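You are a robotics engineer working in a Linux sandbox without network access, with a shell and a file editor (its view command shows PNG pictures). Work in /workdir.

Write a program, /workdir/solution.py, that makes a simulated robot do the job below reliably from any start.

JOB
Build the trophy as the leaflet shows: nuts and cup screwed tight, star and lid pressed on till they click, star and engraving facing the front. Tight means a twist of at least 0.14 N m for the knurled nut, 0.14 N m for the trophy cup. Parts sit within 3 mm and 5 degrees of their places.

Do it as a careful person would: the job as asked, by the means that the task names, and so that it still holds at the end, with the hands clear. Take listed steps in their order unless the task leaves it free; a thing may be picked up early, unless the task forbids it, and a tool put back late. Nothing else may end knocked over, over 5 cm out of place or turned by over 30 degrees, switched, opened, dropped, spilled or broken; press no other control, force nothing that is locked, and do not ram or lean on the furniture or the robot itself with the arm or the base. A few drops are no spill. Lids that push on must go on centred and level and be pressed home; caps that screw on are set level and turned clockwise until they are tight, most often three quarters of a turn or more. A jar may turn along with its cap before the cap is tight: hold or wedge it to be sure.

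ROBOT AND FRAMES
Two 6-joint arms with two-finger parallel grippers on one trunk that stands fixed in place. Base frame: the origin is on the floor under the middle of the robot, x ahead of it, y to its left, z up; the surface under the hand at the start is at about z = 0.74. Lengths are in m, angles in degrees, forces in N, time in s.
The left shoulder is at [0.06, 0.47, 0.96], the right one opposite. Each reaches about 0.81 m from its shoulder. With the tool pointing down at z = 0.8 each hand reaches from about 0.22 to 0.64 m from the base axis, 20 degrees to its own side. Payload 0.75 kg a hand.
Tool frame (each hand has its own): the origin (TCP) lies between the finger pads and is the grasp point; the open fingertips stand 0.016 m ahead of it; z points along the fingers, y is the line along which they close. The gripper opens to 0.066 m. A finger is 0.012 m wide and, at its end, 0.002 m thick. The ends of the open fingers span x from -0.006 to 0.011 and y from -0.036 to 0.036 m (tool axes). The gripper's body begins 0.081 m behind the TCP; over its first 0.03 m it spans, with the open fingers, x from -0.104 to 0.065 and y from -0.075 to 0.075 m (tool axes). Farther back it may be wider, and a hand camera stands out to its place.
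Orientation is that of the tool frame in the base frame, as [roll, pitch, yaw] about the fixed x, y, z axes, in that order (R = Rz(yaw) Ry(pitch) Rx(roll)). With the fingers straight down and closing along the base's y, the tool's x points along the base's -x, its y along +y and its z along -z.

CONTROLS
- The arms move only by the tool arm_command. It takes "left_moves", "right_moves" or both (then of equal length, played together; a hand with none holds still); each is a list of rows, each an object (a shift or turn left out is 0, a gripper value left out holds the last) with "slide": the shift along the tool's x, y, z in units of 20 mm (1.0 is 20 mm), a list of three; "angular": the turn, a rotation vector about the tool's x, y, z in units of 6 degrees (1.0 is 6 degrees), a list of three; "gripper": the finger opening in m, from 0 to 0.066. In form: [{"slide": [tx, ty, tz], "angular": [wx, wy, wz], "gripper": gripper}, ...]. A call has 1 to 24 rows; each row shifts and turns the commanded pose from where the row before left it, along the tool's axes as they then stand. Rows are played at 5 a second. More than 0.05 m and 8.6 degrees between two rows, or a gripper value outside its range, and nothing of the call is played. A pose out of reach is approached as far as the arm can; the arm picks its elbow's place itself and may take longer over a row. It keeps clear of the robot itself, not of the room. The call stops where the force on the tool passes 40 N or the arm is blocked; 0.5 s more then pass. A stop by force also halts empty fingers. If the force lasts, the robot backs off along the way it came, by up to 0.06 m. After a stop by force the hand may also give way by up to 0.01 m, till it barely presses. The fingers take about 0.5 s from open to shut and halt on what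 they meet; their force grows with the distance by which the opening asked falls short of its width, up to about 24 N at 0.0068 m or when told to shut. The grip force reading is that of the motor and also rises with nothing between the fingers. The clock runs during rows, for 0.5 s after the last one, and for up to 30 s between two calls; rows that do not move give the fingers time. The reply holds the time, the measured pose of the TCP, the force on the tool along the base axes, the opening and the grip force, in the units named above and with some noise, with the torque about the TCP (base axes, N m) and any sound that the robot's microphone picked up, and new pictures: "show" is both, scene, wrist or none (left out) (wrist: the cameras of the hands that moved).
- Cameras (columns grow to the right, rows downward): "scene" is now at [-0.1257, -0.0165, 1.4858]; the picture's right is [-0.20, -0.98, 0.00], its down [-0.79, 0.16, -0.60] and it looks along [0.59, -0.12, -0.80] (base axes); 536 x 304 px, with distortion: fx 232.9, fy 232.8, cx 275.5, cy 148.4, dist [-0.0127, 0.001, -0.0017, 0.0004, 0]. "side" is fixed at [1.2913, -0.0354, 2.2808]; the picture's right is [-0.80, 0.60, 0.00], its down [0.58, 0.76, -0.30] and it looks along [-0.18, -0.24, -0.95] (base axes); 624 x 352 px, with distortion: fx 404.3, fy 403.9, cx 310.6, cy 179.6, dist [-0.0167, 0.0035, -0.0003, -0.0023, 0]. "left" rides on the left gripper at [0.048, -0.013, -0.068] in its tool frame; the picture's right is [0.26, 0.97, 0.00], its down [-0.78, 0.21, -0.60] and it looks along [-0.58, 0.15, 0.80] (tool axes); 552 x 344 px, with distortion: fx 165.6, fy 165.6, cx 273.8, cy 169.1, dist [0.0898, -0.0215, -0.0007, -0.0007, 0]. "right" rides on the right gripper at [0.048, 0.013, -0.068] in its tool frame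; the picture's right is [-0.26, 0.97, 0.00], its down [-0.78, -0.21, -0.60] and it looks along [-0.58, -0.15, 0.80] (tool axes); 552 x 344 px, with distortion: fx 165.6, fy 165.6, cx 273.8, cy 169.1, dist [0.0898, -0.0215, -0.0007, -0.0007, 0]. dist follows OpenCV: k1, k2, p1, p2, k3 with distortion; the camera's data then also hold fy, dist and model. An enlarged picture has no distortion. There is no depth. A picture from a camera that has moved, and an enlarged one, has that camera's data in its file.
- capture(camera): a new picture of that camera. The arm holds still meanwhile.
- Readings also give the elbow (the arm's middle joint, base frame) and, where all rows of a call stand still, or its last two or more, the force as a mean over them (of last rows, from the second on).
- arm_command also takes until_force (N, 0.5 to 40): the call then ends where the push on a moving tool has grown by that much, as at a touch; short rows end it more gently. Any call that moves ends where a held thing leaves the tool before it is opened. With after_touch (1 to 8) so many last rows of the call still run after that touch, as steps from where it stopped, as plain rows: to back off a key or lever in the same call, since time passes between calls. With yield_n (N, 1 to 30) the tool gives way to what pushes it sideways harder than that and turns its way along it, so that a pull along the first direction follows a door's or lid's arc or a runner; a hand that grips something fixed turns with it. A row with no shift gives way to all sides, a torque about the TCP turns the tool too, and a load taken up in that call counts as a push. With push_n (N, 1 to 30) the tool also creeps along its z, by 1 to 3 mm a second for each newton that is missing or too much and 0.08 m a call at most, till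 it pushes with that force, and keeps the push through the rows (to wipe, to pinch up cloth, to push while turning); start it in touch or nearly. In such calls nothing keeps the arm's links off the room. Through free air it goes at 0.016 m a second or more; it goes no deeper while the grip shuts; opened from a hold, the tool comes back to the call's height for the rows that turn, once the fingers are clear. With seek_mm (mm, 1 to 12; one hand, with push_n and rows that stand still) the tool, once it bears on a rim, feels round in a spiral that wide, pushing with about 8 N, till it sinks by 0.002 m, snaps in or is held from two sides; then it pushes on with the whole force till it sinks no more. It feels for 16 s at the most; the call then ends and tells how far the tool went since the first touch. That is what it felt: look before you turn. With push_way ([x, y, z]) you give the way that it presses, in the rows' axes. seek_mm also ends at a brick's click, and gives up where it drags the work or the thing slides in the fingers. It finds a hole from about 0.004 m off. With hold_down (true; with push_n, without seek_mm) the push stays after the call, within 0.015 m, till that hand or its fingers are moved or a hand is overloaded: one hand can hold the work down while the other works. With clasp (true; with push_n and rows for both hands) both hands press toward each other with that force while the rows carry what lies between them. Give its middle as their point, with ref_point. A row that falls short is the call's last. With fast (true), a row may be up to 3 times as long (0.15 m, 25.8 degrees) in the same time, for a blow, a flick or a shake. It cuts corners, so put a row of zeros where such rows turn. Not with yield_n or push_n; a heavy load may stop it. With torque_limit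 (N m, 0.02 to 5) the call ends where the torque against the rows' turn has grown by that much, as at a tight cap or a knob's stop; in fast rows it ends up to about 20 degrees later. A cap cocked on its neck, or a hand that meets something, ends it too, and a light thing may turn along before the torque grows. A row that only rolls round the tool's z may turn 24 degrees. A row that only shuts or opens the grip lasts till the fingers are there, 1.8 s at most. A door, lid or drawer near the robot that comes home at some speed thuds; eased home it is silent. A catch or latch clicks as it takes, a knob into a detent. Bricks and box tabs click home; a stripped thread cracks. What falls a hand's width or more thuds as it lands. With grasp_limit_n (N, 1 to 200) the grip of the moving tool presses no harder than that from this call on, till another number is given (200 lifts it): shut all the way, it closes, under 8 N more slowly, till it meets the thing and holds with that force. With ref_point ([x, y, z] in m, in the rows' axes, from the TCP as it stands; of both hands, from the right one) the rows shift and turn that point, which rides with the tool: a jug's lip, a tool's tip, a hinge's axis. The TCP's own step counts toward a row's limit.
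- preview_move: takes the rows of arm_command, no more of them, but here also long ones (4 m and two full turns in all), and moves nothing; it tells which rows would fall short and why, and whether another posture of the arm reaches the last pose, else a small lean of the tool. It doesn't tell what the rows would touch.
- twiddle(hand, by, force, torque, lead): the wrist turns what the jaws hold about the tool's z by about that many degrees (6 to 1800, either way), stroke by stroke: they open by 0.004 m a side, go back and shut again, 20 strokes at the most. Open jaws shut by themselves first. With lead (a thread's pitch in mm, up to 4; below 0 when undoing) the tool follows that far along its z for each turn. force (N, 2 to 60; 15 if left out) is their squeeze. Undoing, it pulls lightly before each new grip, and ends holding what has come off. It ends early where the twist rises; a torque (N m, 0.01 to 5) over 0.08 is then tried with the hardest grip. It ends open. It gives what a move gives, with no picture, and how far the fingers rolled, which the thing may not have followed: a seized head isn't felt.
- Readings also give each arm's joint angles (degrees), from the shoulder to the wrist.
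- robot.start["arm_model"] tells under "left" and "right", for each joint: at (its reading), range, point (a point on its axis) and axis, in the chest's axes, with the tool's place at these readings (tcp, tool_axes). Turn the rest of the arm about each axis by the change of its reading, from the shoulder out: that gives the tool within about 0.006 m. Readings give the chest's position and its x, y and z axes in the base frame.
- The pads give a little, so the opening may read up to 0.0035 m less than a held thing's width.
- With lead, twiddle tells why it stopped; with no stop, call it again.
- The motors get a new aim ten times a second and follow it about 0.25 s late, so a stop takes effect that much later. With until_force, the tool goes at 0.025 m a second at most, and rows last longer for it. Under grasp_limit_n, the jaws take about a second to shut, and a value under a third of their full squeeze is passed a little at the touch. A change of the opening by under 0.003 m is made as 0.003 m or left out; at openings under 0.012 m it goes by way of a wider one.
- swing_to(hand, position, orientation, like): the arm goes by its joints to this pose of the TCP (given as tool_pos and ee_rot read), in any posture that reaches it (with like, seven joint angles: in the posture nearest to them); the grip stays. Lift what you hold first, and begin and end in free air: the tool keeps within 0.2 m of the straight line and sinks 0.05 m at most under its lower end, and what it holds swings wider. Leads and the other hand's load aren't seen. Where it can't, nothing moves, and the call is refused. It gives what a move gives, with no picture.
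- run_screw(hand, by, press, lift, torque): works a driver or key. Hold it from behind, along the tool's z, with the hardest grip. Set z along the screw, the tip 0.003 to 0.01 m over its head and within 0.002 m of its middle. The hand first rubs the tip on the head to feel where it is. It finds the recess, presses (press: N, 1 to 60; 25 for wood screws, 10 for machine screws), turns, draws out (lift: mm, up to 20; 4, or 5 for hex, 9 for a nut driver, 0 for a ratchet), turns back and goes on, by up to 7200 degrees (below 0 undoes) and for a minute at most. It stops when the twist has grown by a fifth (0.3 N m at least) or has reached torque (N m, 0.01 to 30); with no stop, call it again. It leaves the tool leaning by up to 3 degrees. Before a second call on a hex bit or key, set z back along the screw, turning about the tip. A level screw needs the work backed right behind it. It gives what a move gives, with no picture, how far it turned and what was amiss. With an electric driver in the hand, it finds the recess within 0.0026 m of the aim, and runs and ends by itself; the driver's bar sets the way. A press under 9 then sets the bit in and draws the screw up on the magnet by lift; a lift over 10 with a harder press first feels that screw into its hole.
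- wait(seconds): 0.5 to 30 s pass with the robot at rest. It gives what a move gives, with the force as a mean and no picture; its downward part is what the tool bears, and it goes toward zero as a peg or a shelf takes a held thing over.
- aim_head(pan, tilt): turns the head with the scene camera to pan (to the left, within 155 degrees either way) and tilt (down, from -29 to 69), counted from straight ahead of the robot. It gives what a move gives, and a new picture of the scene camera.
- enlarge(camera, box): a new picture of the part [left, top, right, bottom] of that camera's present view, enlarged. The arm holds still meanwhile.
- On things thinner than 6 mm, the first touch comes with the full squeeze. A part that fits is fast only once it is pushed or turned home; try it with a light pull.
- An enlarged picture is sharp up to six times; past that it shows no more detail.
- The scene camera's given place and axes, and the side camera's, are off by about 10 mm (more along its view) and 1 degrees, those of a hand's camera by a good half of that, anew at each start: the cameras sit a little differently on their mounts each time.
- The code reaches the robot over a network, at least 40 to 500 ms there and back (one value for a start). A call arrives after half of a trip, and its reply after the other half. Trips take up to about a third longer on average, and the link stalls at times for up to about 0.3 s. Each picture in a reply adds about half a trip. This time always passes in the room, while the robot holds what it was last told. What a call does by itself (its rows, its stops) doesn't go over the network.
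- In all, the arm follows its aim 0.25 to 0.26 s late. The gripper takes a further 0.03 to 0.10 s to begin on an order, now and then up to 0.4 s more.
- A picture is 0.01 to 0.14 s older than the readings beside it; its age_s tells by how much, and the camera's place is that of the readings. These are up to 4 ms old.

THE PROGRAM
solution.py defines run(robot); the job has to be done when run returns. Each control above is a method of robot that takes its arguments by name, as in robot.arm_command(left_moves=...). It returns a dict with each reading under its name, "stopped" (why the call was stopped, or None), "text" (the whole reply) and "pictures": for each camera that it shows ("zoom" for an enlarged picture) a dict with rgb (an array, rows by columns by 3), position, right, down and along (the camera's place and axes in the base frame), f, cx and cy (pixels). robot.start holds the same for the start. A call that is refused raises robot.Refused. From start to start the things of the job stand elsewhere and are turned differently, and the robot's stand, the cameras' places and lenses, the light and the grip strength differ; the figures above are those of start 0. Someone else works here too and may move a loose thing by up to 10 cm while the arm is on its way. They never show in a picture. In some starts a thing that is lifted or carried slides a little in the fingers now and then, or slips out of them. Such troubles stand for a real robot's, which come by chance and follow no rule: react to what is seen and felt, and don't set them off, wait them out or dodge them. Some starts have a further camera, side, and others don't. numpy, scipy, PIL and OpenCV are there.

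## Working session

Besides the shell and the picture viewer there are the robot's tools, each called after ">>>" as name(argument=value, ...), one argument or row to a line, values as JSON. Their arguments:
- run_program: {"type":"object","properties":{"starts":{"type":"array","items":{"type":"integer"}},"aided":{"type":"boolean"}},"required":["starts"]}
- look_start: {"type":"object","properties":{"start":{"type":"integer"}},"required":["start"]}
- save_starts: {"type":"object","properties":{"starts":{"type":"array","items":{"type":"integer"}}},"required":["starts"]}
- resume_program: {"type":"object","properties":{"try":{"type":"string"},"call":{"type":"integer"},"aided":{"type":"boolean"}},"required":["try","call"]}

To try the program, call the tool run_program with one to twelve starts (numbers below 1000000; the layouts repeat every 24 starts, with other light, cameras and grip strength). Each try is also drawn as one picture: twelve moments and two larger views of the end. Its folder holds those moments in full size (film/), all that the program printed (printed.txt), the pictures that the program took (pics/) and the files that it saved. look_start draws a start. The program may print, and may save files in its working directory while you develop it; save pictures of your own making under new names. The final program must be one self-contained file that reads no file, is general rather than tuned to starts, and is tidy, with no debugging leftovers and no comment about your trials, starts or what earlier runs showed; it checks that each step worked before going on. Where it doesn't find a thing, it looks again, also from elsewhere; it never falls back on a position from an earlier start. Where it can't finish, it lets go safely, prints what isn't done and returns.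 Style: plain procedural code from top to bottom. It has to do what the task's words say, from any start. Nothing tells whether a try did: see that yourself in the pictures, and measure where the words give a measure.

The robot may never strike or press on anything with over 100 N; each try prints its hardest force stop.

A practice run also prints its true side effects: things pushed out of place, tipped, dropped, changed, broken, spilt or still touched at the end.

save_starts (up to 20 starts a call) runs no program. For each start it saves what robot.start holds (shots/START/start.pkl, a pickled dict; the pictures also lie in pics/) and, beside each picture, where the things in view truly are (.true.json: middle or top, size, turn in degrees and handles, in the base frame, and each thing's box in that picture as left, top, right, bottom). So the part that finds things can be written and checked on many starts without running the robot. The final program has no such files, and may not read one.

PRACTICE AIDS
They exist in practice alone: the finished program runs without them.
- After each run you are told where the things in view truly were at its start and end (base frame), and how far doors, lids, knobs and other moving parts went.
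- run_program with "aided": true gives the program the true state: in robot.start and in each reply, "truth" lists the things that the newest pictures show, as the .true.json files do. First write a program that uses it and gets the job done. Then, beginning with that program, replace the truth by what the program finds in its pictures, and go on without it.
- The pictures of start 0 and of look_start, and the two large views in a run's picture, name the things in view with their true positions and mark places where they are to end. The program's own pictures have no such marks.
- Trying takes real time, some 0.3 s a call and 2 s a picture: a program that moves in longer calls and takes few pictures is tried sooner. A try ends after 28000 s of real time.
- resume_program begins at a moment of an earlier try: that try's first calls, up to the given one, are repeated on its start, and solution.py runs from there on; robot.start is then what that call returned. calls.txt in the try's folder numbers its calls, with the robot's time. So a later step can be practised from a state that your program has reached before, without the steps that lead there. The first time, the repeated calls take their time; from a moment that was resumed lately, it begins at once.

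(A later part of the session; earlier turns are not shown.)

```bash
cd /workdir; cat > dev/lg.sh <<'EOF'
#!/bin/bash
# lg.sh run from to [pattern to drop]
awk -v a=$2 -v b=$3 '$1>=a && $1<=b' /workdir/runs/$1*/log.txt | grep -vE "${4:-XXXX}" | sed -E 's/ +/ /g; s/calls 0 t0 //; s/-0\. /0 /g; s/([0-9])\. /\1 /g; s/\[ /[/g' | cut -c1-${W:-170}
EOF
chmod +x dev/lg.sh; for r in 031_start19 031_start1/; do echo $r; W=190 dev/lg.sh $r 0 9999 | grep -E "STEP|==|STOPPED|SOUND|carry_out|drag_base|set_aside|survey|search|put_back|unstuck|TEXT|plan_clearing.*\(" ; done
```

```text
031_start19
 11 12 26 survey calls 9 t25 
 41 64 79 plan_clearing calls 0 t3 star (['tall column'], array([-55., 0.]))
 41 64 130 plan_aside calls 0 t51 == ASIDE tall column right 6.5 az-152 ln0 q[49,44,73,0,62,-41] -> az0 ln0 q[38,34,93,0,53,70] [-235 -175.]
 60 124 199 carry_out calls 19 t69 -> True
 60 124 199 set_aside calls 19 t119 
 130 284 455 drag_base calls 70 t256 
 130 284 472 plan_aside calls 0 t17 == ASIDE star left 10.2 az-55 ln45 UP q[-37,66,47,-30,26,-136] -> az-77 ln43 UP q[3,31,125,-72,46,-39] [-235 355.]
 141 321 514 TEXT stopped in row 6 (left hand): the held thing left the tool; the commanded pose is now the measured one
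 141 321 514 STOPPED stopped in row 6 (left hand): the held thing left the tool; the commanded pose is now the measured one
 150 327 534 survey calls 8 t19 
 150 327 534 carry_out calls 20 t62 -> False
 150 327 546 plan_aside calls 0 t12 == ASIDE star left 8.3 az-55 ln37 UP q[-29,61,53,-27,35,-131] -> az-90 ln36 UP q[0,31,118,-52,48,-47] [-235 355.]
 165 376 599 carry_out calls 15 t54 -> True
 165 376 599 set_aside calls 35 t145 
 175 403 633 TEXT stops so far: 1, the hardest at 40 N | stopped in row 7 (right hand): the force on the tool passed its limit at 40 N (the readings are from after the stop); the commanded p
 175 403 633 STOPPED stopped in row 7 (right hand): the force on the tool passed its limit at 40 N (the readings are from after the stop); the commanded pose is now the measured one
 176 404 635 TEXT stops so far: 1, the hardest at 40 N
 177 406 639 TEXT stops so far: 2, the hardest at 40 N | stopped in row 2 (right hand): the force on the tool passed its limit at 40 N (the readings are from after the stop); the commanded p
 177 406 639 STOPPED stopped in row 2 (right hand): the force on the tool passed its limit at 40 N (the readings are from after the stop); the commanded pose is now the measured one
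 178 406 642 TEXT stops so far: 2, the hardest at 40 N
 179 407 644 TEXT stops so far: 2, the hardest at 40 N
 180 408 645 TEXT stops so far: 2, the hardest at 40 N
 181 411 648 TEXT stops so far: 2, the hardest at 40 N
 182 417 655 TEXT stops so far: 2, the hardest at 40 N
 183 421 660 TEXT stops so far: 2, the hardest at 40 N
 185 431 672 TEXT stops so far: 2, the hardest at 40 N
 186 435 676 TEXT stops so far: 2, the hardest at 40 N
 188 437 679 TEXT stops so far: 2, the hardest at 40 N
 189 439 681 TEXT stops so far: 2, the hardest at 40 N
 190 440 684 TEXT stops so far: 2, the hardest at 40 N
 191 442 691 TEXT stops so far: 2, the hardest at 40 N
 192 443 695 TEXT stops so far: 2, the hardest at 40 N
 193 444 698 TEXT stops so far: 2, the hardest at 40 N
 194 445 701 TEXT stops so far: 2, the hardest at 40 N
 195 446 705 TEXT stops so far: 2, the hardest at 40 N
 196 447 708 TEXT stops so far: 2, the hardest at 40 N
 197 448 713 TEXT stops so far: 2, the hardest at 40 N
 198 451 716 TEXT stops so far: 2, the hardest at 40 N
 199 458 726 TEXT stops so far: 2, the hardest at 40 N
 200 463 730 TEXT stops so far: 2, the hardest at 40 N
 202 473 744 TEXT stops so far: 2, the hardest at 40 N
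 203 477 748 TEXT stops so far: 2, the hardest at 40 N
 205 479 752 TEXT stops so far: 2, the hardest at 40 N
 206 481 754 TEXT stops so far: 2, the hardest at 40 N
 207 482 758 TEXT stops so far: 2, the hardest at 40 N
 208 484 764 TEXT stops so far: 2, the hardest at 40 N
 209 485 768 TEXT stops so far: 2, the hardest at 40 N
 210 486 772 TEXT stops so far: 2, the hardest at 40 N
 211 487 775 TEXT stops so far: 2, the hardest at 40 N
 212 488 779 TEXT stops so far: 2, the hardest at 40 N
 213 489 781 TEXT stops so far: 2, the hardest at 40 N
 214 490 786 TEXT stops so far: 2, the hardest at 40 N
 215 492 789 TEXT stops so far: 2, the hardest at 40 N
 216 498 795 TEXT stops so far: 2, the hardest at 40 N
 217 502 799 TEXT stops so far: 2, the hardest at 40 N
 219 512 813 TEXT stops so far: 2, the hardest at 40 N
 220 516 816 TEXT stops so far: 2, the hardest at 40 N
 222 518 819 TEXT stops so far: 2, the hardest at 40 N
 223 519 820 TEXT stops so far: 2, the hardest at 40 N
 224 520 821 TEXT stops so far: 2, the hardest at 40 N
 225 522 825 TEXT stops so far: 2, the hardest at 40 N
 226 523 828 TEXT stops so far: 2, the hardest at 40 N
 227 525 836 TEXT stops so far: 2, the hardest at 40 N
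 228 526 840 TEXT stops so far: 2, the hardest at 40 N
 229 527 844 TEXT stops so far: 2, the hardest at 40 N
 230 528 848 TEXT stops so far: 2, the hardest at 40 N
 231 529 852 TEXT stops so far: 2, the hardest at 40 N
 232 530 855 TEXT stops so far: 2, the hardest at 40 N
 233 531 858 TEXT stops so far: 2, the hardest at 40 N
 234 534 862 TEXT stops so far: 2, the hardest at 40 N
 235 541 872 TEXT stops so far: 2, the hardest at 40 N
 236 545 876 TEXT stops so far: 2, the hardest at 40 N
 237 545 877 drag_base calls 72 t278 
 237 545 900 ==== STEP star
 237 545 918 plan_move calls 0 t17 == star left 9.6 h8 az-89 ln35 UP q[0,31,118,-52,48,-47] -> az-120 ln36 UP q[-2,37,104,-34,64,-40] RELAY [-250 359.] t100 rough0
 238 580 951 TEXT stops so far: 2, the hardest at 40 N
 240 582 955 TEXT stops so far: 2, the hardest at 40 N
 241 583 957 TEXT stops so far: 2, the hardest at 40 N
 242 584 958 TEXT stops so far: 2, the hardest at 40 N
 243 585 959 TEXT stops so far: 2, the hardest at 40 N
 244 587 961 TEXT stops so far: 2, the hardest at 40 N
 245 588 962 TEXT stops so far: 2, the hardest at 40 N
 246 589 964 TEXT stops so far: 2, the hardest at 40 N
 247 591 968 TEXT stops so far: 2, the hardest at 40 N
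 248 593 972 TEXT stops so far: 2, the hardest at 40 N
 250 596 977 TEXT stops so far: 2, the hardest at 40 N
 251 597 979 TEXT stops so far: 2, the hardest at 40 N
 252 598 981 TEXT stops so far: 2, the hardest at 40 N
 253 599 983 TEXT stops so far: 2, the hardest at 40 N
 254 602 986 TEXT stops so far: 2, the hardest at 40 N
 255 602 987 carry_out calls 18 t70 -> True
 255 602 989 plan_move calls 0 t1 == star left 5.9 h9 az-100 ln47 q[4,36,113,-52,62,169] -> az-21 ln56 UP q[-55,53,76,92,28,68] 
 256 609 997 TEXT stops so far: 2, the hardest at 40 N
 257 611 999 TEXT stops so far: 2, the hardest at 40 N
 259 614 1004 TEXT stops so far: 2, the hardest at 40 N
 260 614 1005 TEXT stops so far: 2, the hardest at 40 N
 261 616 1007 TEXT stops so far: 2, the hardest at 40 N
 262 617 1010 TEXT stops so far: 2, the hardest at 40 N
 263 619 1015 TEXT stops so far: 2, the hardest at 40 N
 265 627 1034 TEXT stops so far: 2, the hardest at 40 N
 266 632 1046 TEXT stops so far: 2, the hardest at 40 N
 269 634 1053 TEXT stops so far: 2, the hardest at 40 N
 272 636 1059 TEXT stops so far: 2, the hardest at 40 N
 273 636 1061 TEXT stops so far: 2, the hardest at 40 N
 274 638 1064 TEXT stops so far: 2, the hardest at 40 N
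 275 639 1069 TEXT stops so far: 2, the hardest at 40 N
 276 640 1073 TEXT stops so far: 2, the hardest at 40 N
 277 641 1077 TEXT stops so far: 2, the hardest at 40 N
 278 642 1079 TEXT stops so far: 2, the hardest at 40 N
 279 643 1081 TEXT stops so far: 2, the hardest at 40 N
 280 644 1083 TEXT stops so far: 2, the hardest at 40 N
 281 645 1086 TEXT stops so far: 2, the hardest at 40 N
 282 646 1090 TEXT stops so far: 2, the hardest at 40 N
 283 647 1095 TEXT stops so far: 2, the hardest at 40 N
 284 648 1099 TEXT stops so far: 2, the hardest at 40 N
 285 649 1101 TEXT stops so far: 2, the hardest at 40 N
 286 650 1104 TEXT stops so far: 2, the hardest at 40 N
 287 651 1108 TEXT stops so far: 2, the hardest at 40 N
 288 652 1112 TEXT stops so far: 2, the hardest at 40 N
 289 653 1116 TEXT stops so far: 2, the hardest at 40 N
 290 654 1121 TEXT stops so far: 2, the hardest at 40 N
 291 655 1125 TEXT stops so far: 2, the hardest at 40 N
 292 656 1129 TEXT stops so far: 2, the hardest at 40 N
 293 657 1134 TEXT heard: snap | stops so far: 2, the hardest at 40 N
 293 657 1134 SOUND heard snap
 294 658 1138 TEXT stops so far: 2, the hardest at 40 N
 295 660 1146 TEXT stops so far: 2, the hardest at 40 N
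 296 662 1151 TEXT stops so far: 2, the hardest at 40 N
 297 662 1152 carry_out calls 42 t163 -> True
 297 662 1152 ==== STEP foot
 297 662 1160 plan_move calls 0 t8 == foot right 3.4 h7 az-67 ln36 q[23,37,104,-50,51,129] -> az76 ln36 q[34,47,75,41,37,-70] 
 298 675 1173 TEXT stops so far: 2, the hardest at 40 N
 299 679 1177 TEXT stops so far: 2, the hardest at 40 N
 300 684 1183 TEXT stops so far: 2, the hardest at 40 N
 303 689 1191 TEXT stops so far: 2, the hardest at 40 N
 310 689 1201 survey calls 8 t15 
 310 689 1201 carry_out calls 13 t42 -> False
 310 689 1209 plan_move calls 0 t7 == foot left 3.5 h7 az-96 ln6 q[-43,35,98,-5,44,124] -> az-68 ln32 q[-38,50,68,-25,38,47] 
 311 708 1230 TEXT stops so far: 2, the hardest at 40 N
 312 710 1232 TEXT stops so far: 2, the hardest at 40 N
 314 712 1235 TEXT stops so far: 2, the hardest at 40 N
 316 714 1239 TEXT stops so far: 2, the hardest at 40 N
 317 716 1242 TEXT stops so far: 2, the hardest at 40 N
 318 718 1245 TEXT stops so far: 2, the hardest at 40 N
 319 720 1249 TEXT stops so far: 2, the hardest at 40 N
 321 726 1262 TEXT stops so far: 2, the hardest at 40 N
 324 727 1267 TEXT stops so far: 2, the hardest at 40 N
 325 728 1269 TEXT stops so far: 2, the hardest at 40 N
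 326 729 1272 TEXT stops so far: 2, the hardest at 40 N
 327 735 1295 TEXT stops so far: 2, the hardest at 40 N
 328 736 1299 TEXT stops so far: 2, the hardest at 40 N
 329 737 1303 TEXT stops so far: 2, the hardest at 40 N
 330 738 1306 TEXT stops so far: 2, the hardest at 40 N
 331 739 1309 TEXT stops so far: 2, the hardest at 40 N
 332 741 1313 TEXT stops so far: 2, the hardest at 40 N
 333 741 1314 carry_out calls 23 t105 -> True
 333 741 1317 plan_move calls 0 t4 == foot right 3.5 h7 az-41 ln35 q[24,39,100,-56,39,112] -> az71 ln36 q[35,46,77,40,33,-65] 
 334 751 1330 TEXT stops so far: 2, the hardest at 40 N
 335 753 1333 TEXT stops so far: 2, the hardest at 40 N
 336 757 1339 TEXT stops so far: 2, the hardest at 40 N
 338 759 1344 TEXT stops so far: 2, the hardest at 40 N
 339 761 1348 TEXT stops so far: 2, the hardest at 40 N
 340 763 1353 TEXT stops so far: 2, the hardest at 40 N
 341 765 1357 TEXT stops so far: 2, the hardest at 40 N
 343 771 1370 TEXT stops so far: 2, the hardest at 40 N
 344 772 1373 TEXT stops so far: 2, the hardest at 40 N
 347 774 1379 TEXT stops so far: 2, the hardest at 40 N
 348 775 1381 TEXT stops so far: 2, the hardest at 40 N
 349 776 1386 TEXT stops so far: 2, the hardest at 40 N
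 350 777 1391 TEXT stops so far: 2, the hardest at 40 N
 351 778 1394 TEXT stops so far: 2, the hardest at 40 N
 352 779 1397 TEXT stops so far: 2, the hardest at 40 N
 353 780 1399 TEXT stops so far: 2, the hardest at 40 N
 354 781 1401 TEXT stops so far: 2, the hardest at 40 N
 355 782 1404 TEXT stops so far: 2, the hardest at 40 N
 356 787 1422 TEXT stops so far: 2, the hardest at 40 N
 357 788 1427 TEXT stops so far: 2, the hardest at 40 N
 358 789 1431 TEXT stops so far: 2, the hardest at 40 N
 359 790 1435 TEXT stops so far: 2, the hardest at 40 N
 360 792 1440 TEXT stops so far: 2, the hardest at 40 N
 361 795 1443 TEXT stops so far: 2, the hardest at 40 N
 362 795 1445 carry_out calls 29 t127 -> True
 362 795 1445 ==== STEP tall column
 362 795 1468 plan_move calls 0 t23 == tall column right 2.2 h35 az-30 ln23 q[48,32,100,-33,47,103] -> az36 ln24 q[43,43,70,-4,42,10] 
 363 825 1495 TEXT stops so far: 2, the hardest at 40 N
 364 828 1500 TEXT stops so far: 2, the hardest at 40 N
 366 830 1504 TEXT stops so far: 2, the hardest at 40 N
 367 832 1506 TEXT stops so far: 2, the hardest at 40 N
 368 833 1509 TEXT stops so far: 2, the hardest at 40 N
 369 835 1514 TEXT stops so far: 2, the hardest at 40 N
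 371 840 1526 TEXT stops so far: 2, the hardest at 40 N
 374 842 1532 TEXT stops so far: 2, the hardest at 40 N
 375 843 1534 TEXT stops so far: 2, the hardest at 40 N
 376 844 1536 TEXT stops so far: 2, the hardest at 40 N
 377 845 1538 TEXT stops so far: 2, the hardest at 40 N
 378 846 1541 TEXT stops so far: 2, the hardest at 40 N
 379 847 1546 TEXT stops so far: 2, the hardest at 40 N
 380 848 1550 TEXT stops so far: 2, the hardest at 40 N
 381 849 1554 TEXT stops so far: 2, the hardest at 40 N
 382 850 1556 TEXT stops so far: 2, the hardest at 40 N
 383 851 1558 TEXT stops so far: 2, the hardest at 40 N
 384 852 1560 TEXT stops so far: 2, the hardest at 40 N
 385 853 1563 TEXT stops so far: 2, the hardest at 40 N
 386 854 1567 TEXT stops so far: 2, the hardest at 40 N
 387 859 1590 TEXT stops so far: 2, the hardest at 40 N
 388 860 1594 TEXT stops so far: 2, the hardest at 40 N
 389 861 1598 TEXT stops so far: 2, the hardest at 40 N
 390 862 1603 TEXT stops so far: 2, the hardest at 40 N
 391 863 1608 TEXT stops so far: 2, the hardest at 40 N
 392 864 1614 TEXT stops so far: 2, the hardest at 40 N
 393 865 1618 TEXT stops so far: 2, the hardest at 40 N
 394 867 1625 TEXT stops so far: 2, the hardest at 40 N
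 395 870 1629 TEXT stops so far: 2, the hardest at 40 N
 396 870 1631 carry_out calls 34 t163 -> True
 396 870 1638 plan_move calls 0 t7 == tall column left 2.3 h35 az50 ln23 q[-46,30,104,32,53,-117] -> az-33 ln24 q[-45,48,60,8,49,-16] 
 397 882 1654 TEXT stops so far: 2, the hardest at 40 N
 398 883 1655 TEXT stops so far: 2, the hardest at 40 N
 399 888 1662 TEXT stops so far: 2, the hardest at 40 N
 401 891 1665 TEXT stops so far: 2, the hardest at 40 N
 402 892 1667 TEXT stops so far: 2, the hardest at 40 N
 403 893 1669 TEXT stops so far: 2, the hardest at 40 N
 404 895 1673 TEXT stops so far: 2, the hardest at 40 N
 405 897 1677 TEXT stops so far: 2, the hardest at 40 N
 407 902 1685 TEXT stops so far: 2, the hardest at 40 N
 410 903 1690 TEXT stops so far: 2, the hardest at 40 N
 411 904 1691 TEXT stops so far: 2, the hardest at 40 N
 412 905 1693 TEXT stops so far: 2, the hardest at 40 N
 413 906 1694 TEXT stops so far: 2, the hardest at 40 N
 414 907 1697 TEXT stops so far: 2, the hardest at 40 N
 415 908 1699 TEXT stops so far: 2, the hardest at 40 N
 416 909 1703 TEXT stops so far: 2, the hardest at 40 N
 417 914 1720 TEXT stops so far: 2, the hardest at 40 N
 418 915 1724 TEXT stops so far: 2, the hardest at 40 N
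 419 916 1727 TEXT stops so far: 2, the hardest at 40 N
 420 917 1732 TEXT stops so far: 2, the hardest at 40 N
 421 918 1736 TEXT stops so far: 2, the hardest at 40 N
 422 919 1741 TEXT stops so far: 2, the hardest at 40 N
 423 922 1745 TEXT stops so far: 2, the hardest at 40 N
 424 922 1746 carry_out calls 28 t107 -> True
 424 922 1746 ==== STEP plate
 424 922 1747 plan_move calls 0 t1 == plate left 3.4 h22 az-92 ln16 q[-16,44,78,-18,57,87] -> az-93 ln16 q[-47,61,37,-11,72,49] 
 425 927 1753 TEXT stops so far: 2, the hardest at 40 N
 427 930 1757 TEXT stops so far: 2, the hardest at 40 N
 428 932 1759 TEXT stops so far: 2, the hardest at 40 N
 429 933 1762 TEXT stops so far: 2, the hardest at 40 N
 430 935 1768 TEXT stops so far: 2, the hardest at 40 N
 432 940 1779 TEXT stops so far: 2, the hardest at 40 N
 435 942 1783 TEXT stops so far: 2, the hardest at 40 N
 436 943 1785 TEXT stops so far: 2, the hardest at 40 N
 437 944 1788 TEXT stops so far: 2, the hardest at 40 N
 438 945 1789 TEXT stops so far: 2, the hardest at 40 N
 439 946 1791 TEXT stops so far: 2, the hardest at 40 N
 440 947 1795 TEXT stops so far: 2, the hardest at 40 N
 441 948 1798 TEXT stops so far: 2, the hardest at 40 N
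 442 949 1801 TEXT stops so far: 2, the hardest at 40 N
 443 950 1805 TEXT stops so far: 2, the hardest at 40 N
 444 951 1810 TEXT stops so far: 2, the hardest at 40 N
 445 952 1813 TEXT stops so far: 2, the hardest at 40 N
 446 953 1817 TEXT stops so far: 2, the hardest at 40 N
 447 956 1820 TEXT stops so far: 2, the hardest at 40 N
 448 956 1821 carry_out calls 24 t74 -> True
 448 956 1821 ==== STEP deck
 448 956 1827 plan_move calls 0 t6 == deck left 2.5 h37 az-46 ln35 q[-13,46,76,-36,34,61] -> az-50 ln36 q[-46,44,58,-3,43,6] 
 449 967 1836 TEXT stops so far: 2, the hardest at 40 N
 451 969 1840 TEXT stops so far: 2, the hardest at 40 N
 452 971 1841 TEXT stops so far: 2, the hardest at 40 N
 453 972 1843 TEXT stops so far: 2, the hardest at 40 N
 454 973 1844 TEXT stops so far: 2, the hardest at 40 N
 455 974 1848 TEXT stops so far: 2, the hardest at 40 N
 456 976 1852 TEXT stops so far: 2, the hardest at 40 N
 458 981 1860 TEXT stops so far: 2, the hardest at 40 N
 461 983 1864 TEXT stops so far: 2, the hardest at 40 N
 462 984 1866 TEXT stops so far: 2, the hardest at 40 N
 463 985 1869 TEXT stops so far: 2, the hardest at 40 N
 464 986 1875 TEXT stops so far: 2, the hardest at 40 N
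 465 988 1879 TEXT stops so far: 2, the hardest at 40 N
 466 988 1883 TEXT stops so far: 2, the hardest at 40 N
 467 990 1888 TEXT stops so far: 2, the hardest at 40 N
 468 992 1890 TEXT stops so far: 2, the hardest at 40 N
 469 992 1891 carry_out calls 21 t64 -> True
 469 992 1891 ==== STEP nut
 469 992 1897 plan_move calls 0 t6 == nut right 2.9 h9 az-49 ln12 q[33,34,100,-17,45,97] -> az66 ln12 q[40,51,41,5,76,-25] 
 470 1004 1909 TEXT stops so far: 2, the hardest at 40 N
 471 1005 1910 TEXT stops so far: 2, the hardest at 40 N
 472 1009 1914 TEXT stops so far: 2, the hardest at 40 N
 474 1011 1918 TEXT stops so far: 2, the hardest at 40 N
 475 1013 1920 TEXT stops so far: 2, the hardest at 40 N
 476 1014 1925 TEXT stops so far: 2, the hardest at 40 N
 477 1016 1932 TEXT stops so far: 2, the hardest at 40 N
 479 1022 1944 TEXT stops so far: 2, the hardest at 40 N
 480 1023 1947 TEXT stops so far: 2, the hardest at 40 N
 483 1025 1954 TEXT stops so far: 2, the hardest at 40 N
 484 1026 1961 TEXT stops so far: 2, the hardest at 40 N
 485 1027 1963 TEXT stops so far: 2, the hardest at 40 N
 486 1028 1967 TEXT stops so far: 2, the hardest at 40 N
 487 1029 1970 TEXT stops so far: 2, the hardest at 40 N
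 488 1030 1979 TEXT stops so far: 2, the hardest at 40 N
 489 1031 1988 TEXT stops so far: 2, the hardest at 40 N
 490 1032 1994 TEXT stops so far: 2, the hardest at 40 N
 491 1034 2012 TEXT stops so far: 2, the hardest at 40 N
 492 1035 2018 TEXT stops so far: 2, the hardest at 40 N
 493 1036 2025 TEXT stops so far: 2, the hardest at 40 N
 494 1039 2028 TEXT stops so far: 2, the hardest at 40 N
 495 1039 2029 carry_out calls 26 t132 -> True
 496 1039 2032 plan_stroke calls 0 t2 == stroke right az97 ln24 q[35,49,47,22,73,-65] 110 cost 4.1
 496 1039 2034 plan_move calls 0 t2 == nut left 3.1 h9 az-100 ln27 q[-20,37,100,-38,47,108] -> az-22 ln28 q[-47,43,60,15,53,-31] 
 497 1048 2041 TEXT stops so far: 2, the hardest at 40 N
 498 1049 2042 TEXT stops so far: 2, the hardest at 40 N
 499 1054 2047 TEXT stops so far: 2, the hardest at 40 N
 501 1057 2050 TEXT stops so far: 2, the hardest at 40 N
 502 1058 2052 TEXT stops so far: 2, the hardest at 40 N
 503 1059 2053 TEXT stops so far: 2, the hardest at 40 N
 504 1060 2054 TEXT stops so far: 2, the hardest at 40 N
 505 1061 2055 TEXT stops so far: 2, the hardest at 40 N
 506 1062 2056 TEXT stops so far: 2, the hardest at 40 N
 507 1064 2060 TEXT stops so far: 2, the hardest at 40 N
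 509 1070 2069 TEXT stops so far: 2, the hardest at 40 N
 512 1071 2073 TEXT stops so far: 2, the hardest at 40 N
 513 1072 2075 TEXT stops so far: 2, the hardest at 40 N
 514 1074 2077 TEXT stops so far: 2, the hardest at 40 N
 515 1074 2080 TEXT stops so far: 2, the hardest at 40 N
 516 1076 2085 TEXT stops so far: 2, the hardest at 40 N
 517 1076 2091 TEXT stops so far: 2, the hardest at 40 N
 518 1078 2094 TEXT stops so far: 2, the hardest at 40 N
 519 1078 2095 TEXT stops so far: 2, the hardest at 40 N
 520 1080 2097 TEXT stops so far: 2, the hardest at 40 N
 521 1080 2098 TEXT stops so far: 2, the hardest at 40 N
 522 1082 2102 TEXT stops so far: 2, the hardest at 40 N
 523 1082 2107 TEXT stops so far: 2, the hardest at 40 N
 524 1084 2111 TEXT stops so far: 2, the hardest at 40 N
 525 1084 2113 TEXT stops so far: 2, the hardest at 40 N
 526 1086 2114 TEXT stops so far: 2, the hardest at 40 N
 527 1086 2117 TEXT stops so far: 2, the hardest at 40 N
 528 1088 2122 TEXT stops so far: 2, the hardest at 40 N
 529 1089 2128 TEXT stops so far: 2, the hardest at 40 N
 530 1090 2132 TEXT stops so far: 2, the hardest at 40 N
 531 1090 2134 TEXT stops so far: 2, the hardest at 40 N
 532 1092 2136 TEXT stops so far: 2, the hardest at 40 N
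 533 1093 2138 TEXT stops so far: 2, the hardest at 40 N
 534 1094 2140 TEXT stops so far: 2, the hardest at 40 N
 535 1095 2143 TEXT stops so far: 2, the hardest at 40 N
 536 1096 2148 TEXT stops so far: 2, the hardest at 40 N
 537 1097 2153 TEXT stops so far: 2, the hardest at 40 N
 538 1098 2161 TEXT stops so far: 2, the hardest at 40 N
 539 1100 2176 TEXT stops so far: 2, the hardest at 40 N
 540 1101 2182 TEXT stops so far: 2, the hardest at 40 N
 541 1102 2188 TEXT stops so far: 2, the hardest at 40 N
 542 1105 2190 TEXT stops so far: 2, the hardest at 40 N
 543 1105 2192 carry_out calls 47 t158 -> True
 544 1105 2194 plan_stroke calls 0 t2 == stroke left az7 ln40 q[-54,47,55,41,63,-76] 110 cost 4.5
 544 1105 2194 ==== STEP riser
 544 1105 2197 plan_move calls 0 t3 == riser right 3.4 h7 az43 ln28 q[0,46,82,34,35,-68] -> az67 ln28 q[42,48,51,14,55,-29] 
 545 1115 2205 TEXT stops so far: 2, the hardest at 40 N
 546 1119 2208 TEXT stops so far: 2, the hardest at 40 N
 548 1122 2211 TEXT stops so far: 2, the hardest at 40 N
 549 1124 2216 TEXT stops so far: 2, the hardest at 40 N
 550 1125 2220 TEXT stops so far: 2, the hardest at 40 N
 551 1126 2224 TEXT stops so far: 2, the hardest at 40 N
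 552 1128 2228 TEXT stops so far: 2, the hardest at 40 N
 554 1133 2236 TEXT stops so far: 2, the hardest at 40 N
 557 1135 2241 TEXT stops so far: 2, the hardest at 40 N
 558 1136 2243 TEXT stops so far: 2, the hardest at 40 N
 559 1137 2244 TEXT stops so far: 2, the hardest at 40 N
 560 1138 2246 TEXT stops so far: 2, the hardest at 40 N
 561 1139 2247 TEXT stops so far: 2, the hardest at 40 N
 562 1143 2254 TEXT stops so far: 2, the hardest at 40 N
 563 1144 2257 TEXT stops so far: 2, the hardest at 40 N
 564 1144 2263 TEXT stops so far: 2, the hardest at 40 N
 565 1146 2269 TEXT stops so far: 2, the hardest at 40 N
 566 1148 2271 TEXT stops so far: 2, the hardest at 40 N
 567 1148 2273 carry_out calls 23 t75 -> True
 567 1148 2273 ==== STEP short column
 567 1148 2276 plan_move calls 0 t4 == short column right 2.3 h18 az83 ln39 q[10,38,102,60,45,-118] -> az67 ln40 q[40,40,66,27,40,-41] 
 568 1158 2284 TEXT stops so far: 2, the hardest at 40 N
 570 1160 2288 TEXT stops so far: 2, the hardest at 40 N
 571 1162 2289 TEXT stops so far: 2, the hardest at 40 N
 572 1163 2291 TEXT stops so far: 2, the hardest at 40 N
 573 1165 2294 TEXT stops so far: 2, the hardest at 40 N
 575 1170 2302 TEXT stops so far: 2, the hardest at 40 N
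 578 1171 2306 TEXT stops so far: 2, the hardest at 40 N
 579 1172 2308 TEXT stops so far: 2, the hardest at 40 N
 580 1174 2310 TEXT stops so far: 2, the hardest at 40 N
 581 1174 2314 TEXT stops so far: 2, the hardest at 40 N
 582 1178 2327 TEXT stops so far: 2, the hardest at 40 N
 583 1178 2328 TEXT stops so far: 2, the hardest at 40 N
 584 1180 2332 TEXT stops so far: 2, the hardest at 40 N
 585 1180 2338 TEXT stops so far: 2, the hardest at 40 N
 586 1182 2344 TEXT stops so far: 2, the hardest at 40 N
 587 1184 2346 TEXT stops so far: 2, the hardest at 40 N
 588 1184 2347 carry_out calls 21 t71 -> True
 588 1184 2347 ==== STEP collar
 588 1184 2354 plan_move calls 0 t6 == collar right 2.4 h7 az127 ln27 q[16,26,128,39,43,-143] -> az37 ln28 q[47,44,49,-6,59,13] 
 589 1195 2363 TEXT stops so far: 2, the hardest at 40 N
 591 1198 2367 TEXT stops so far: 2, the hardest at 40 N
 592 1200 2369 TEXT stops so far: 2, the hardest at 40 N
 593 1201 2371 TEXT stops so far: 2, the hardest at 40 N
 594 1203 2374 TEXT stops so far: 2, the hardest at 40 N
 596 1209 2383 TEXT stops so far: 2, the hardest at 40 N
 597 1210 2385 TEXT stops so far: 2, the hardest at 40 N
 600 1212 2389 TEXT stops so far: 2, the hardest at 40 N
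 603 1214 2393 TEXT stops so far: 2, the hardest at 40 N
 604 1215 2395 TEXT stops so far: 2, the hardest at 40 N
 605 1216 2398 TEXT stops so far: 2, the hardest at 40 N
 606 1218 2404 TEXT stops so far: 2, the hardest at 40 N
 607 1219 2405 TEXT stops so far: 2, the hardest at 40 N
 608 1220 2408 TEXT stops so far: 2, the hardest at 40 N
 609 1221 2412 TEXT stops so far: 2, the hardest at 40 N
 610 1222 2419 TEXT stops so far: 2, the hardest at 40 N
 611 1225 2421 TEXT stops so far: 2, the hardest at 40 N
 612 1225 2422 carry_out calls 24 t68 -> True
 612 1225 2422 ==== STEP cup
 612 1225 2437 plan_move calls 0 t15 == cup right 9.3 h54 az9 ln32 q[26,57,56,-16,36,39] -> az-90 ln29 q[23,29,111,-33,57,138] RELAY [-235 -353.] t78 rough0
 613 1245 2455 TEXT stops so far: 2, the hardest at 40 N
 615 1247 2458 TEXT stops so far: 2, the hardest at 40 N
 617 1249 2461 TEXT stops so far: 2, the hardest at 40 N
 618 1250 2462 TEXT stops so far: 2, the hardest at 40 N
 619 1252 2464 TEXT stops so far: 2, the hardest at 40 N
 620 1253 2469 TEXT stops so far: 2, the hardest at 40 N
 621 1255 2473 TEXT stops so far: 2, the hardest at 40 N
 622 1261 2482 TEXT stops so far: 2, the hardest at 40 N
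 624 1263 2488 TEXT stops so far: 2, the hardest at 40 N
 625 1264 2489 TEXT stops so far: 2, the hardest at 40 N
 626 1265 2491 TEXT stops so far: 2, the hardest at 40 N
 627 1266 2492 TEXT stops so far: 2, the hardest at 40 N
 628 1267 2493 TEXT stops so far: 2, the hardest at 40 N
 629 1268 2494 TEXT stops so far: 2, the hardest at 40 N
 630 1269 2496 TEXT stops so far: 2, the hardest at 40 N
 631 1272 2498 TEXT stops so far: 2, the hardest at 40 N
 632 1272 2500 carry_out calls 20 t62 -> True
 632 1272 2501 plan_move calls 0 t2 == cup right 2.5 h54 az93 ln38 UP q[-12,31,114,45,57,46] -> az67 ln40 q[40,37,56,21,52,-33] 
 633 1278 2507 TEXT stops so far: 2, the hardest at 40 N
 635 1281 2510 TEXT stops so far: 2, the hardest at 40 N
 636 1283 2512 TEXT stops so far: 2, the hardest at 40 N
 637 1284 2519 TEXT stops so far: 2, the hardest at 40 N
 638 1286 2524 TEXT stops so far: 2, the hardest at 40 N
 640 1292 2536 TEXT stops so far: 2, the hardest at 40 N
 641 1294 2539 TEXT stops so far: 2, the hardest at 40 N
 644 1295 2545 TEXT stops so far: 2, the hardest at 40 N
 645 1296 2547 TEXT stops so far: 2, the hardest at 40 N
 646 1297 2550 TEXT stops so far: 2, the hardest at 40 N
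 647 1298 2556 TEXT stops so far: 2, the hardest at 40 N
 648 1300 2564 TEXT stops so far: 2, the hardest at 40 N
 649 1302 2580 TEXT stops so far: 2, the hardest at 40 N
 650 1303 2585 TEXT stops so far: 2, the hardest at 40 N
 651 1304 2590 TEXT stops so far: 2, the hardest at 40 N
 652 1306 2592 TEXT stops so far: 2, the hardest at 40 N
 653 1306 2593 carry_out calls 21 t92 -> True
 654 1306 2596 plan_stroke calls 0 t1 == stroke right az77 ln44 q[37,38,55,33,55,-49] 70 cost 5.9
 654 1306 2596 ==== STEP lid
 654 1306 2597 plan_move calls 0 t2 == lid right 2.7 h28 az41 ln63 q[7,48,95,122,37,-144] -> az87 ln64 q[32,36,62,64,55,-81] 
 655 1315 2605 TEXT stops so far: 2, the hardest at 40 N
 656 1318 2609 TEXT stops so far: 2, the hardest at 40 N
 658 1321 2612 TEXT stops so far: 2, the hardest at 40 N
 659 1322 2613 TEXT stops so far: 2, the hardest at 40 N
 660 1323 2614 TEXT stops so far: 2, the hardest at 40 N
 661 1325 2616 TEXT stops so far: 2, the hardest at 40 N
 662 1326 2618 TEXT stops so far: 2, the hardest at 40 N
 663 1328 2622 TEXT stops so far: 2, the hardest at 40 N
 665 1334 2635 TEXT stops so far: 2, the hardest at 40 N
 668 1336 2640 TEXT stops so far: 2, the hardest at 40 N
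 669 1337 2641 TEXT stops so far: 2, the hardest at 40 N
 670 1338 2643 TEXT stops so far: 2, the hardest at 40 N
 671 1339 2644 TEXT stops so far: 2, the hardest at 40 N
 672 1340 2645 TEXT stops so far: 2, the hardest at 40 N
 673 1341 2648 TEXT stops so far: 2, the hardest at 40 N
 674 1342 2656 TEXT stops so far: 2, the hardest at 40 N
 675 1343 2662 TEXT heard: snap | stops so far: 2, the hardest at 40 N
 675 1343 2662 SOUND heard snap
 676 1344 2669 TEXT stops so far: 2, the hardest at 40 N
 677 1346 2678 TEXT stops so far: 2, the hardest at 40 N
 678 1348 2681 TEXT stops so far: 2, the hardest at 40 N
 679 1348 2682 carry_out calls 25 t85 -> True
 680 1353 2688 TEXT stops so far: 2, the hardest at 40 N
031_start1/awk: fatal: cannot open file `/workdir/runs/031_start1/*/log.txt' for reading: No such file or directory
```

```bash
cd /workdir && ls && cat dev/wrap.py && cat dev/lg.sh && cat mk.sh && cat dev/full.py dev/ns.py dev/ws.py && wc -l src/*.py && ls runs | tail -5
```

```text
__pycache__
dev
mk.sh
pics
py
runs
shots
solution.py
src
src_bak_1
src_bak_2
src_bak_3
src_old
start0
# ---- dev wrapper (not part of the final program)
import pickle, time, os, sys, traceback
np.set_printoptions(precision=2, suppress=True, linewidth=200)
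DEV={'n':0,'t0':time.time(),'clock':0,'k':0,'job':None,'log':[],'truth':None,'draw':True}
def d6(A,B):
    d=difference(A,B); return np.r_[d[:3]*1000,d[3:]/DEG].round(1)
LOG=open('log.txt','a')
def say(*a): print('%4d %5.0f %5.0f'%(DEV['n'],DEV['clock'],time.time()-DEV['t0']),*a,flush=True,file=LOG)
class Spy:
    def __init__(s,robot): s.robot=robot; s.start=robot.start; s.Refused=robot.Refused
    def __getattr__(s,name):
        f=getattr(s.robot,name)
        def call(**kw):
            r=f(**kw); DEV['n']+=1; DEV['clock']=r.get('clock',DEV['clock'])
            if r.get('truth'): DEV['truth']=r['truth']
            DEV['log'].append((DEV['n'],name,kw,{k:v for k,v in r.items() if k not in('pictures','truth')}))
            extra=[l for l in r['text'].split('\n') if l.strip() and not l.startswith(('left_','right_','clock','chest','head pan','left joints allow','right joints allow'))]
            if extra and name not in('enlarge','capture','aim_head'): say('TEXT',' | '.join(extra)[:400])
            if r.get('stopped'): say('STOPPED',r['stopped'])
            for k in r:
                if 'sound' in k or 'heard' in k: say('SOUND',k,r[k])
            return r
        return call
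def strip(job): return {k:v for k,v in job.items() if k!='robot'}
class _P(pickle.Pickler):
    def persistent_id(s,o):
        for k,v in SOLIDS.items():
            if o is v: return k
class _U(pickle.Unpickler):
    def persistent_load(s,k): return SOLIDS[k]
def dump(obj,name):
    with open(name,'wb') as f: _P(f).dump(obj)
def load(name): return _U(open(name,'rb')).load()
def save(job,tag,extra=None):
    dump((strip(job),extra,DEV['n']),'state_%04d_%s.pkl'%(DEV['n'],tag.replace(' ','_')))
def resume(robot,path):
    job,extra,DEV['n']=load(path); job['robot']=Spy(robot); return job,extra
def overlay(views,items,tag):
    ims=[]
    for v in views:
        im=v['rgb'].copy()
        for rows_of,col in items:
            rows,T=rows_of(v)
            for u in (project(v,apply(T,rows[:,:3])) if len(rows) else []): cv2.circle(im,tuple(int(x) for x in u.clip(-999,9999)*16),9,col,-1,cv2.LINE_AA,4)
        cv2.putText(im,'%d %s'%(DEV['n'],tag),(4,14),0,.45,(255,255,255),3,cv2.LINE_AA); cv2.putText(im,'%d %s'%(DEV['n'],tag),(4,14),0,.45,(0,0,0),1,cv2.LINE_AA); ims.append(im)
    for im in ims:
        DEV['k']+=1; cv2.imwrite('o_%04d_%03d.jpg'%(DEV['n'],DEV['k']),im[:,:,::-1],[1,88])
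def light(views): return [{k:(cv2.imencode('.png',x)[1] if k=='rgb' else x) for k,x in v.items() if k not in('colour','red','lines','screens')} for v in views]
_register=register
def register(views,bodies,steady,cov,pivot,tries):
    t=time.time(); f=_register(views,bodies,steady,cov,pivot,tries)
    say('   reg sh%.2f n%d su%.0f'%(f['share'],f['count'],f['surprise']),'corr',d6(f['correction']@pose(pivot),pose(pivot)),'sd',(np.sqrt(np.diag(f['covariance']))[:3]*1000).round(2),'tries',tries,'t%.1f'%(time.time()-t))
    DEV['reg']=(bodies,steady)
    if not DEV.get('infit') or f['share']<.45: overlay([corrected(v,f['correction']) for v in views],[(lambda v:(landmarks(v,bodies,steady),np.eye(4)),(0,255,255))],'reg %.2f'%f['share'])
    return f
_fit_solid=fit_solid
def fit_solid(views,solid,T,cov,others=(),tries=0,guess=None):
    t=time.time(); f=_fit_solid(views,solid,T,cov,others,tries,guess)
    if sys._getframe(1).f_code.co_name!='best_guess':
        name=[k for k,v in SOLIDS.items() if v is solid][0]; who=sys._getframe(1).f_code.co_name; M=pose(solid['middle'])
        say('   fit',who,name,'sh%.2f n%d su%.0f'%(f['share'],f['count'],f['surprise']),'moved',d6(f['T']@M,T@M),'at',(f['T'][:3,3]*1000).round(1),'tilt %.1f'%(tilt_of(f['T'])/DEG),'t%.1f'%(time.time()-t))
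        items=[(lambda v:(visible_edges(v,solid,f['T'],others),f['T']),(0,255,0))]
        if 'reg' in DEV: items.insert(0,(lambda v:(landmarks(v,DEV['reg'][0]+[(solid,f['T'])]*(who=='measure_held'),DEV['reg'][1]),np.eye(4)),(0,255,255)))
        if not tries or f['share']<.5: overlay(views,items,'%s %s %.2f'%(who,name,f['share']))
    return f
_look=look
def look(job,arm,framings,steady=None):
    DEV['infit']=steady is None; views=_look(job,arm,framings,steady); DEV['infit']=False
    dump((strip(job),arm['hand'],light(views),DEV['truth']),'look_%04d.pkl'%DEV['n']); return views
def traced(name,show=lambda a,r:''):
    f=globals()[name]
    def g(*a,**k):
        n=DEV['n']; t=time.time(); r=f(*a,**k); say(' ',name,'calls',DEV['n']-n,'t%.0f'%(time.time()-t),show(a,r)); return r
    globals()[name]=g
def describe(arm,tool):
    z=tool[:3,2]; q=joints_for(arm,tool)/DEG
    return 'az%d ln%d%s'%(np.degrees(np.arctan2(z[1],z[0])),np.degrees(np.arccos(-z[2])),' UP' if tool[2,0]>0.05 else '')+' q'+str(q.round().astype(int).tolist()).replace(' ','')
traced('settle',lambda a,r:'%s left %s'%(r,d6(tool_now(a[1])@pose(a[3]),a[2]@pose(a[3]))))
traced('glide',lambda a,r:'left %s'%d6(tool_now(a[1]),a[2]))
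traced('travel',lambda a,r:'%s %s left %s'%(a[1]['hand'],r,d6(tool_now(a[1]),tool_at(a[1],a[2]))))
traced('bear_down',lambda a,r:'F%d at %s w %s'%(a[3],(-miss_at(a[1],a[2],a[1]['held']['spot'])*np.r_[1e3,1e3,1e3,1/DEG,1/DEG,1/DEG]).round(1),a[1]['wrench']))
traced('enter',lambda a,r:'%s at %s'%(r,(-miss_at(a[1],a[2],a[1]['held']['spot'])*np.r_[1e3,1e3,1e3,1/DEG,1/DEG,1/DEG]).round(1)))
traced('steer',lambda a,r:'at %s w %s'%((-miss_at(a[1],a[2],a[3])*np.r_[1e3,1e3,1e3,1/DEG,1/DEG,1/DEG]).round(1),a[1]['wrench']))
_twist=twist
def twist(job,arm,axis,angle,*a,**o):
    t0=tool_now(arm); r=_twist(job,arm,axis,angle,*a,**o); P=pose(apply(inverse(t0),np.r_[axis[:2],t0[2,3]]))
    say('  twist',r,'%.0f'%(angle/DEG),'moved',d6(tool_now(arm)@P,t0@P),'width %.1f'%(arm['width']*1000),'w',arm['wrench']); return r
traced('lower',lambda a,r:'at %s'%((-miss_at(a[1],a[2],a[1]['held']['spot'])*np.r_[1e3,1e3,1e3,1/DEG,1/DEG,1/DEG]).round(1)))
traced('set_grip',lambda a,r:'%.1f -> %.1f'%(a[2]*1000,r*1000))
traced('measure_mount',lambda a,r:'%s %s'%(r,d6(a[1]['mount'],a[1]['given_mount'])))
traced('survey',lambda a,r:' '.join(p['name'] for p in a[0]['parts'] if p['state']=='lost'))
traced('plan_move',lambda a,m:'NONE' if m is None else '== %s %s %.1f h%d %s -> %s %s'%(m['part']['name'],m['arm']['hand'],m['cost'],apply(m['grip'],PAD)[2]*1000,describe(m['arm'],m['part']['T']@m['grip']),describe(m['arm'],m['rest']@m['turn']@m['grip']),'' if m['goal'] else 'RELAY %s t%d rough%d'%((m['rest'][:2,3]*1000).round(),tilt_of(m['rest'])/DEG,m['rough'])))
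def yaw_of(T): return np.degrees(np.arctan2(T[1,0],T[0,0]))
def true_of(name):
    return [(t['centre'],t['yaw'],t['tilt']) for t in (DEV['truth'] or []) if name.split()[-1] in t['name'] and name.split()[0] in t['name']]
traced('base_from_head',lambda a,r:'NONE' if r is None else 'base %s yaw %.1f (known %s %.1f) TRUE %s'%((r[:2,3]*1000).round(1),yaw_of(r),(a[0]['base']['T'][:2,3]*1000).round(1),yaw_of(a[0]['base']['T']),true_of('base')))
traced('quick_stroke',lambda a,r:'%s %s'%(r,d6(tool_now(a[1]['arm']),a[2]@a[1]['grip'])))
traced('firm_stroke',lambda a,r:'%s %s'%(r,d6(tool_now(a[1]['arm']),a[2]@a[1]['grip'])))
traced('height_on_place',lambda a,r:'%s %s at %s TRUE %s'%(a[3]['name'],r if r is None else round(r*1000,2),d6(a[3]['T'],goal_pose(a[2])),true_of(a[3]['name'])))
traced('plan_stroke',lambda a,s:'NONE' if s is None else '== stroke %s %s %.0f cost %.1f'%(s['arm']['hand'],describe(s['arm'],a[1]['T']@s['grip']),s['angle']/DEG,s['cost']))
for _n in ('approach','take_hold','pick','press','set_down','screw','carry_out','build','prepare','has_room'): traced(_n,lambda a,r:'-> %s'%r)
for _n in ('search','put_back','finish','set_aside','drag_base','get_unstuck'): traced(_n)
traced('plan_aside',lambda a,m:'NONE' if m is None else '== ASIDE %s %s %.1f %s -> %s %s'%(m['part']['name'],m['arm']['hand'],m['cost'],describe(m['arm'],m['part']['T']@m['grip']),describe(m['arm'],m['rest']@m['turn']@m['grip']),(m['rest'][:2,3]*1000).round()))
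traced('plan_clearing',lambda a,r:'%s %s'%(a[1]['name'],r and ([p['name'] for p in r[0]],r[1]*1000)))
traced('judge',lambda a,r:'%s felt %s done %s'%(a[1]['name'],a[2],a[1]['done']))
traced('thread_on',lambda a,r:'-> %s'%(r is not None))
def guarded(body):
    def run(robot):
        try: body(robot)
        except Exception: traceback.print_exc(file=sys.stdout); traceback.print_exc(file=LOG)
        finally: pickle.dump(DEV['log'],open('calls.pkl','wb')); say('end')
    return run
#!/bin/bash
# lg.sh run from to [pattern to drop]
awk -v a=$2 -v b=$3 '$1>=a && $1<=b' /workdir/runs/$1*/log.txt | grep -vE "${4:-XXXX}" | sed -E 's/ +/ /g; s/calls 0 t0 //; s/-0\. /0 /g; s/([0-9])\. /\1 /g; s/\[ /[/g' | cut -c1-${W:-170}
#!/bin/bash
cd /workdir; cat src/*.py dev/wrap.py "$@" > solution.py; python3 -m py_compile solution.py && wc -l solution.py
_run=run
_build=build
def build(job,name):
    say('==== STEP',name); save(job,'before_'+name); r=_build(job,name); print(name,r,'%.0f'%DEV['clock'],end='; '); return r
_carry_out=carry_out
def carry_out(job,move):
    r=_carry_out(job,move)
    if not r: print('[fail %s @%d]'%(move['part']['name'],DEV['n']),end=' ')
    return r
if NOSCREW:
    def screw(job,goal):
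        part=goal['move']['part']; s=plan_stroke(job,part); goal['offset']=shifted(goal['offset'],6.3*MM*UP); return True
@guarded
def run(robot): _run(Spy(robot))
NOSCREW=True
NOSCREW=False
    23 src/a_head.py
   228 src/b_geom.py
    91 src/c_models.py
   269 src/d_vision.py
   172 src/e_find.py
   104 src/f_arm.py
   163 src/g_motion.py
   377 src/h_plan.py
   227 src/i_look.py
   275 src/j_hands.py
   287 src/k_job.py
  2216 total
028_start2
029_start9
030_start9
031_start1
031_start19
```

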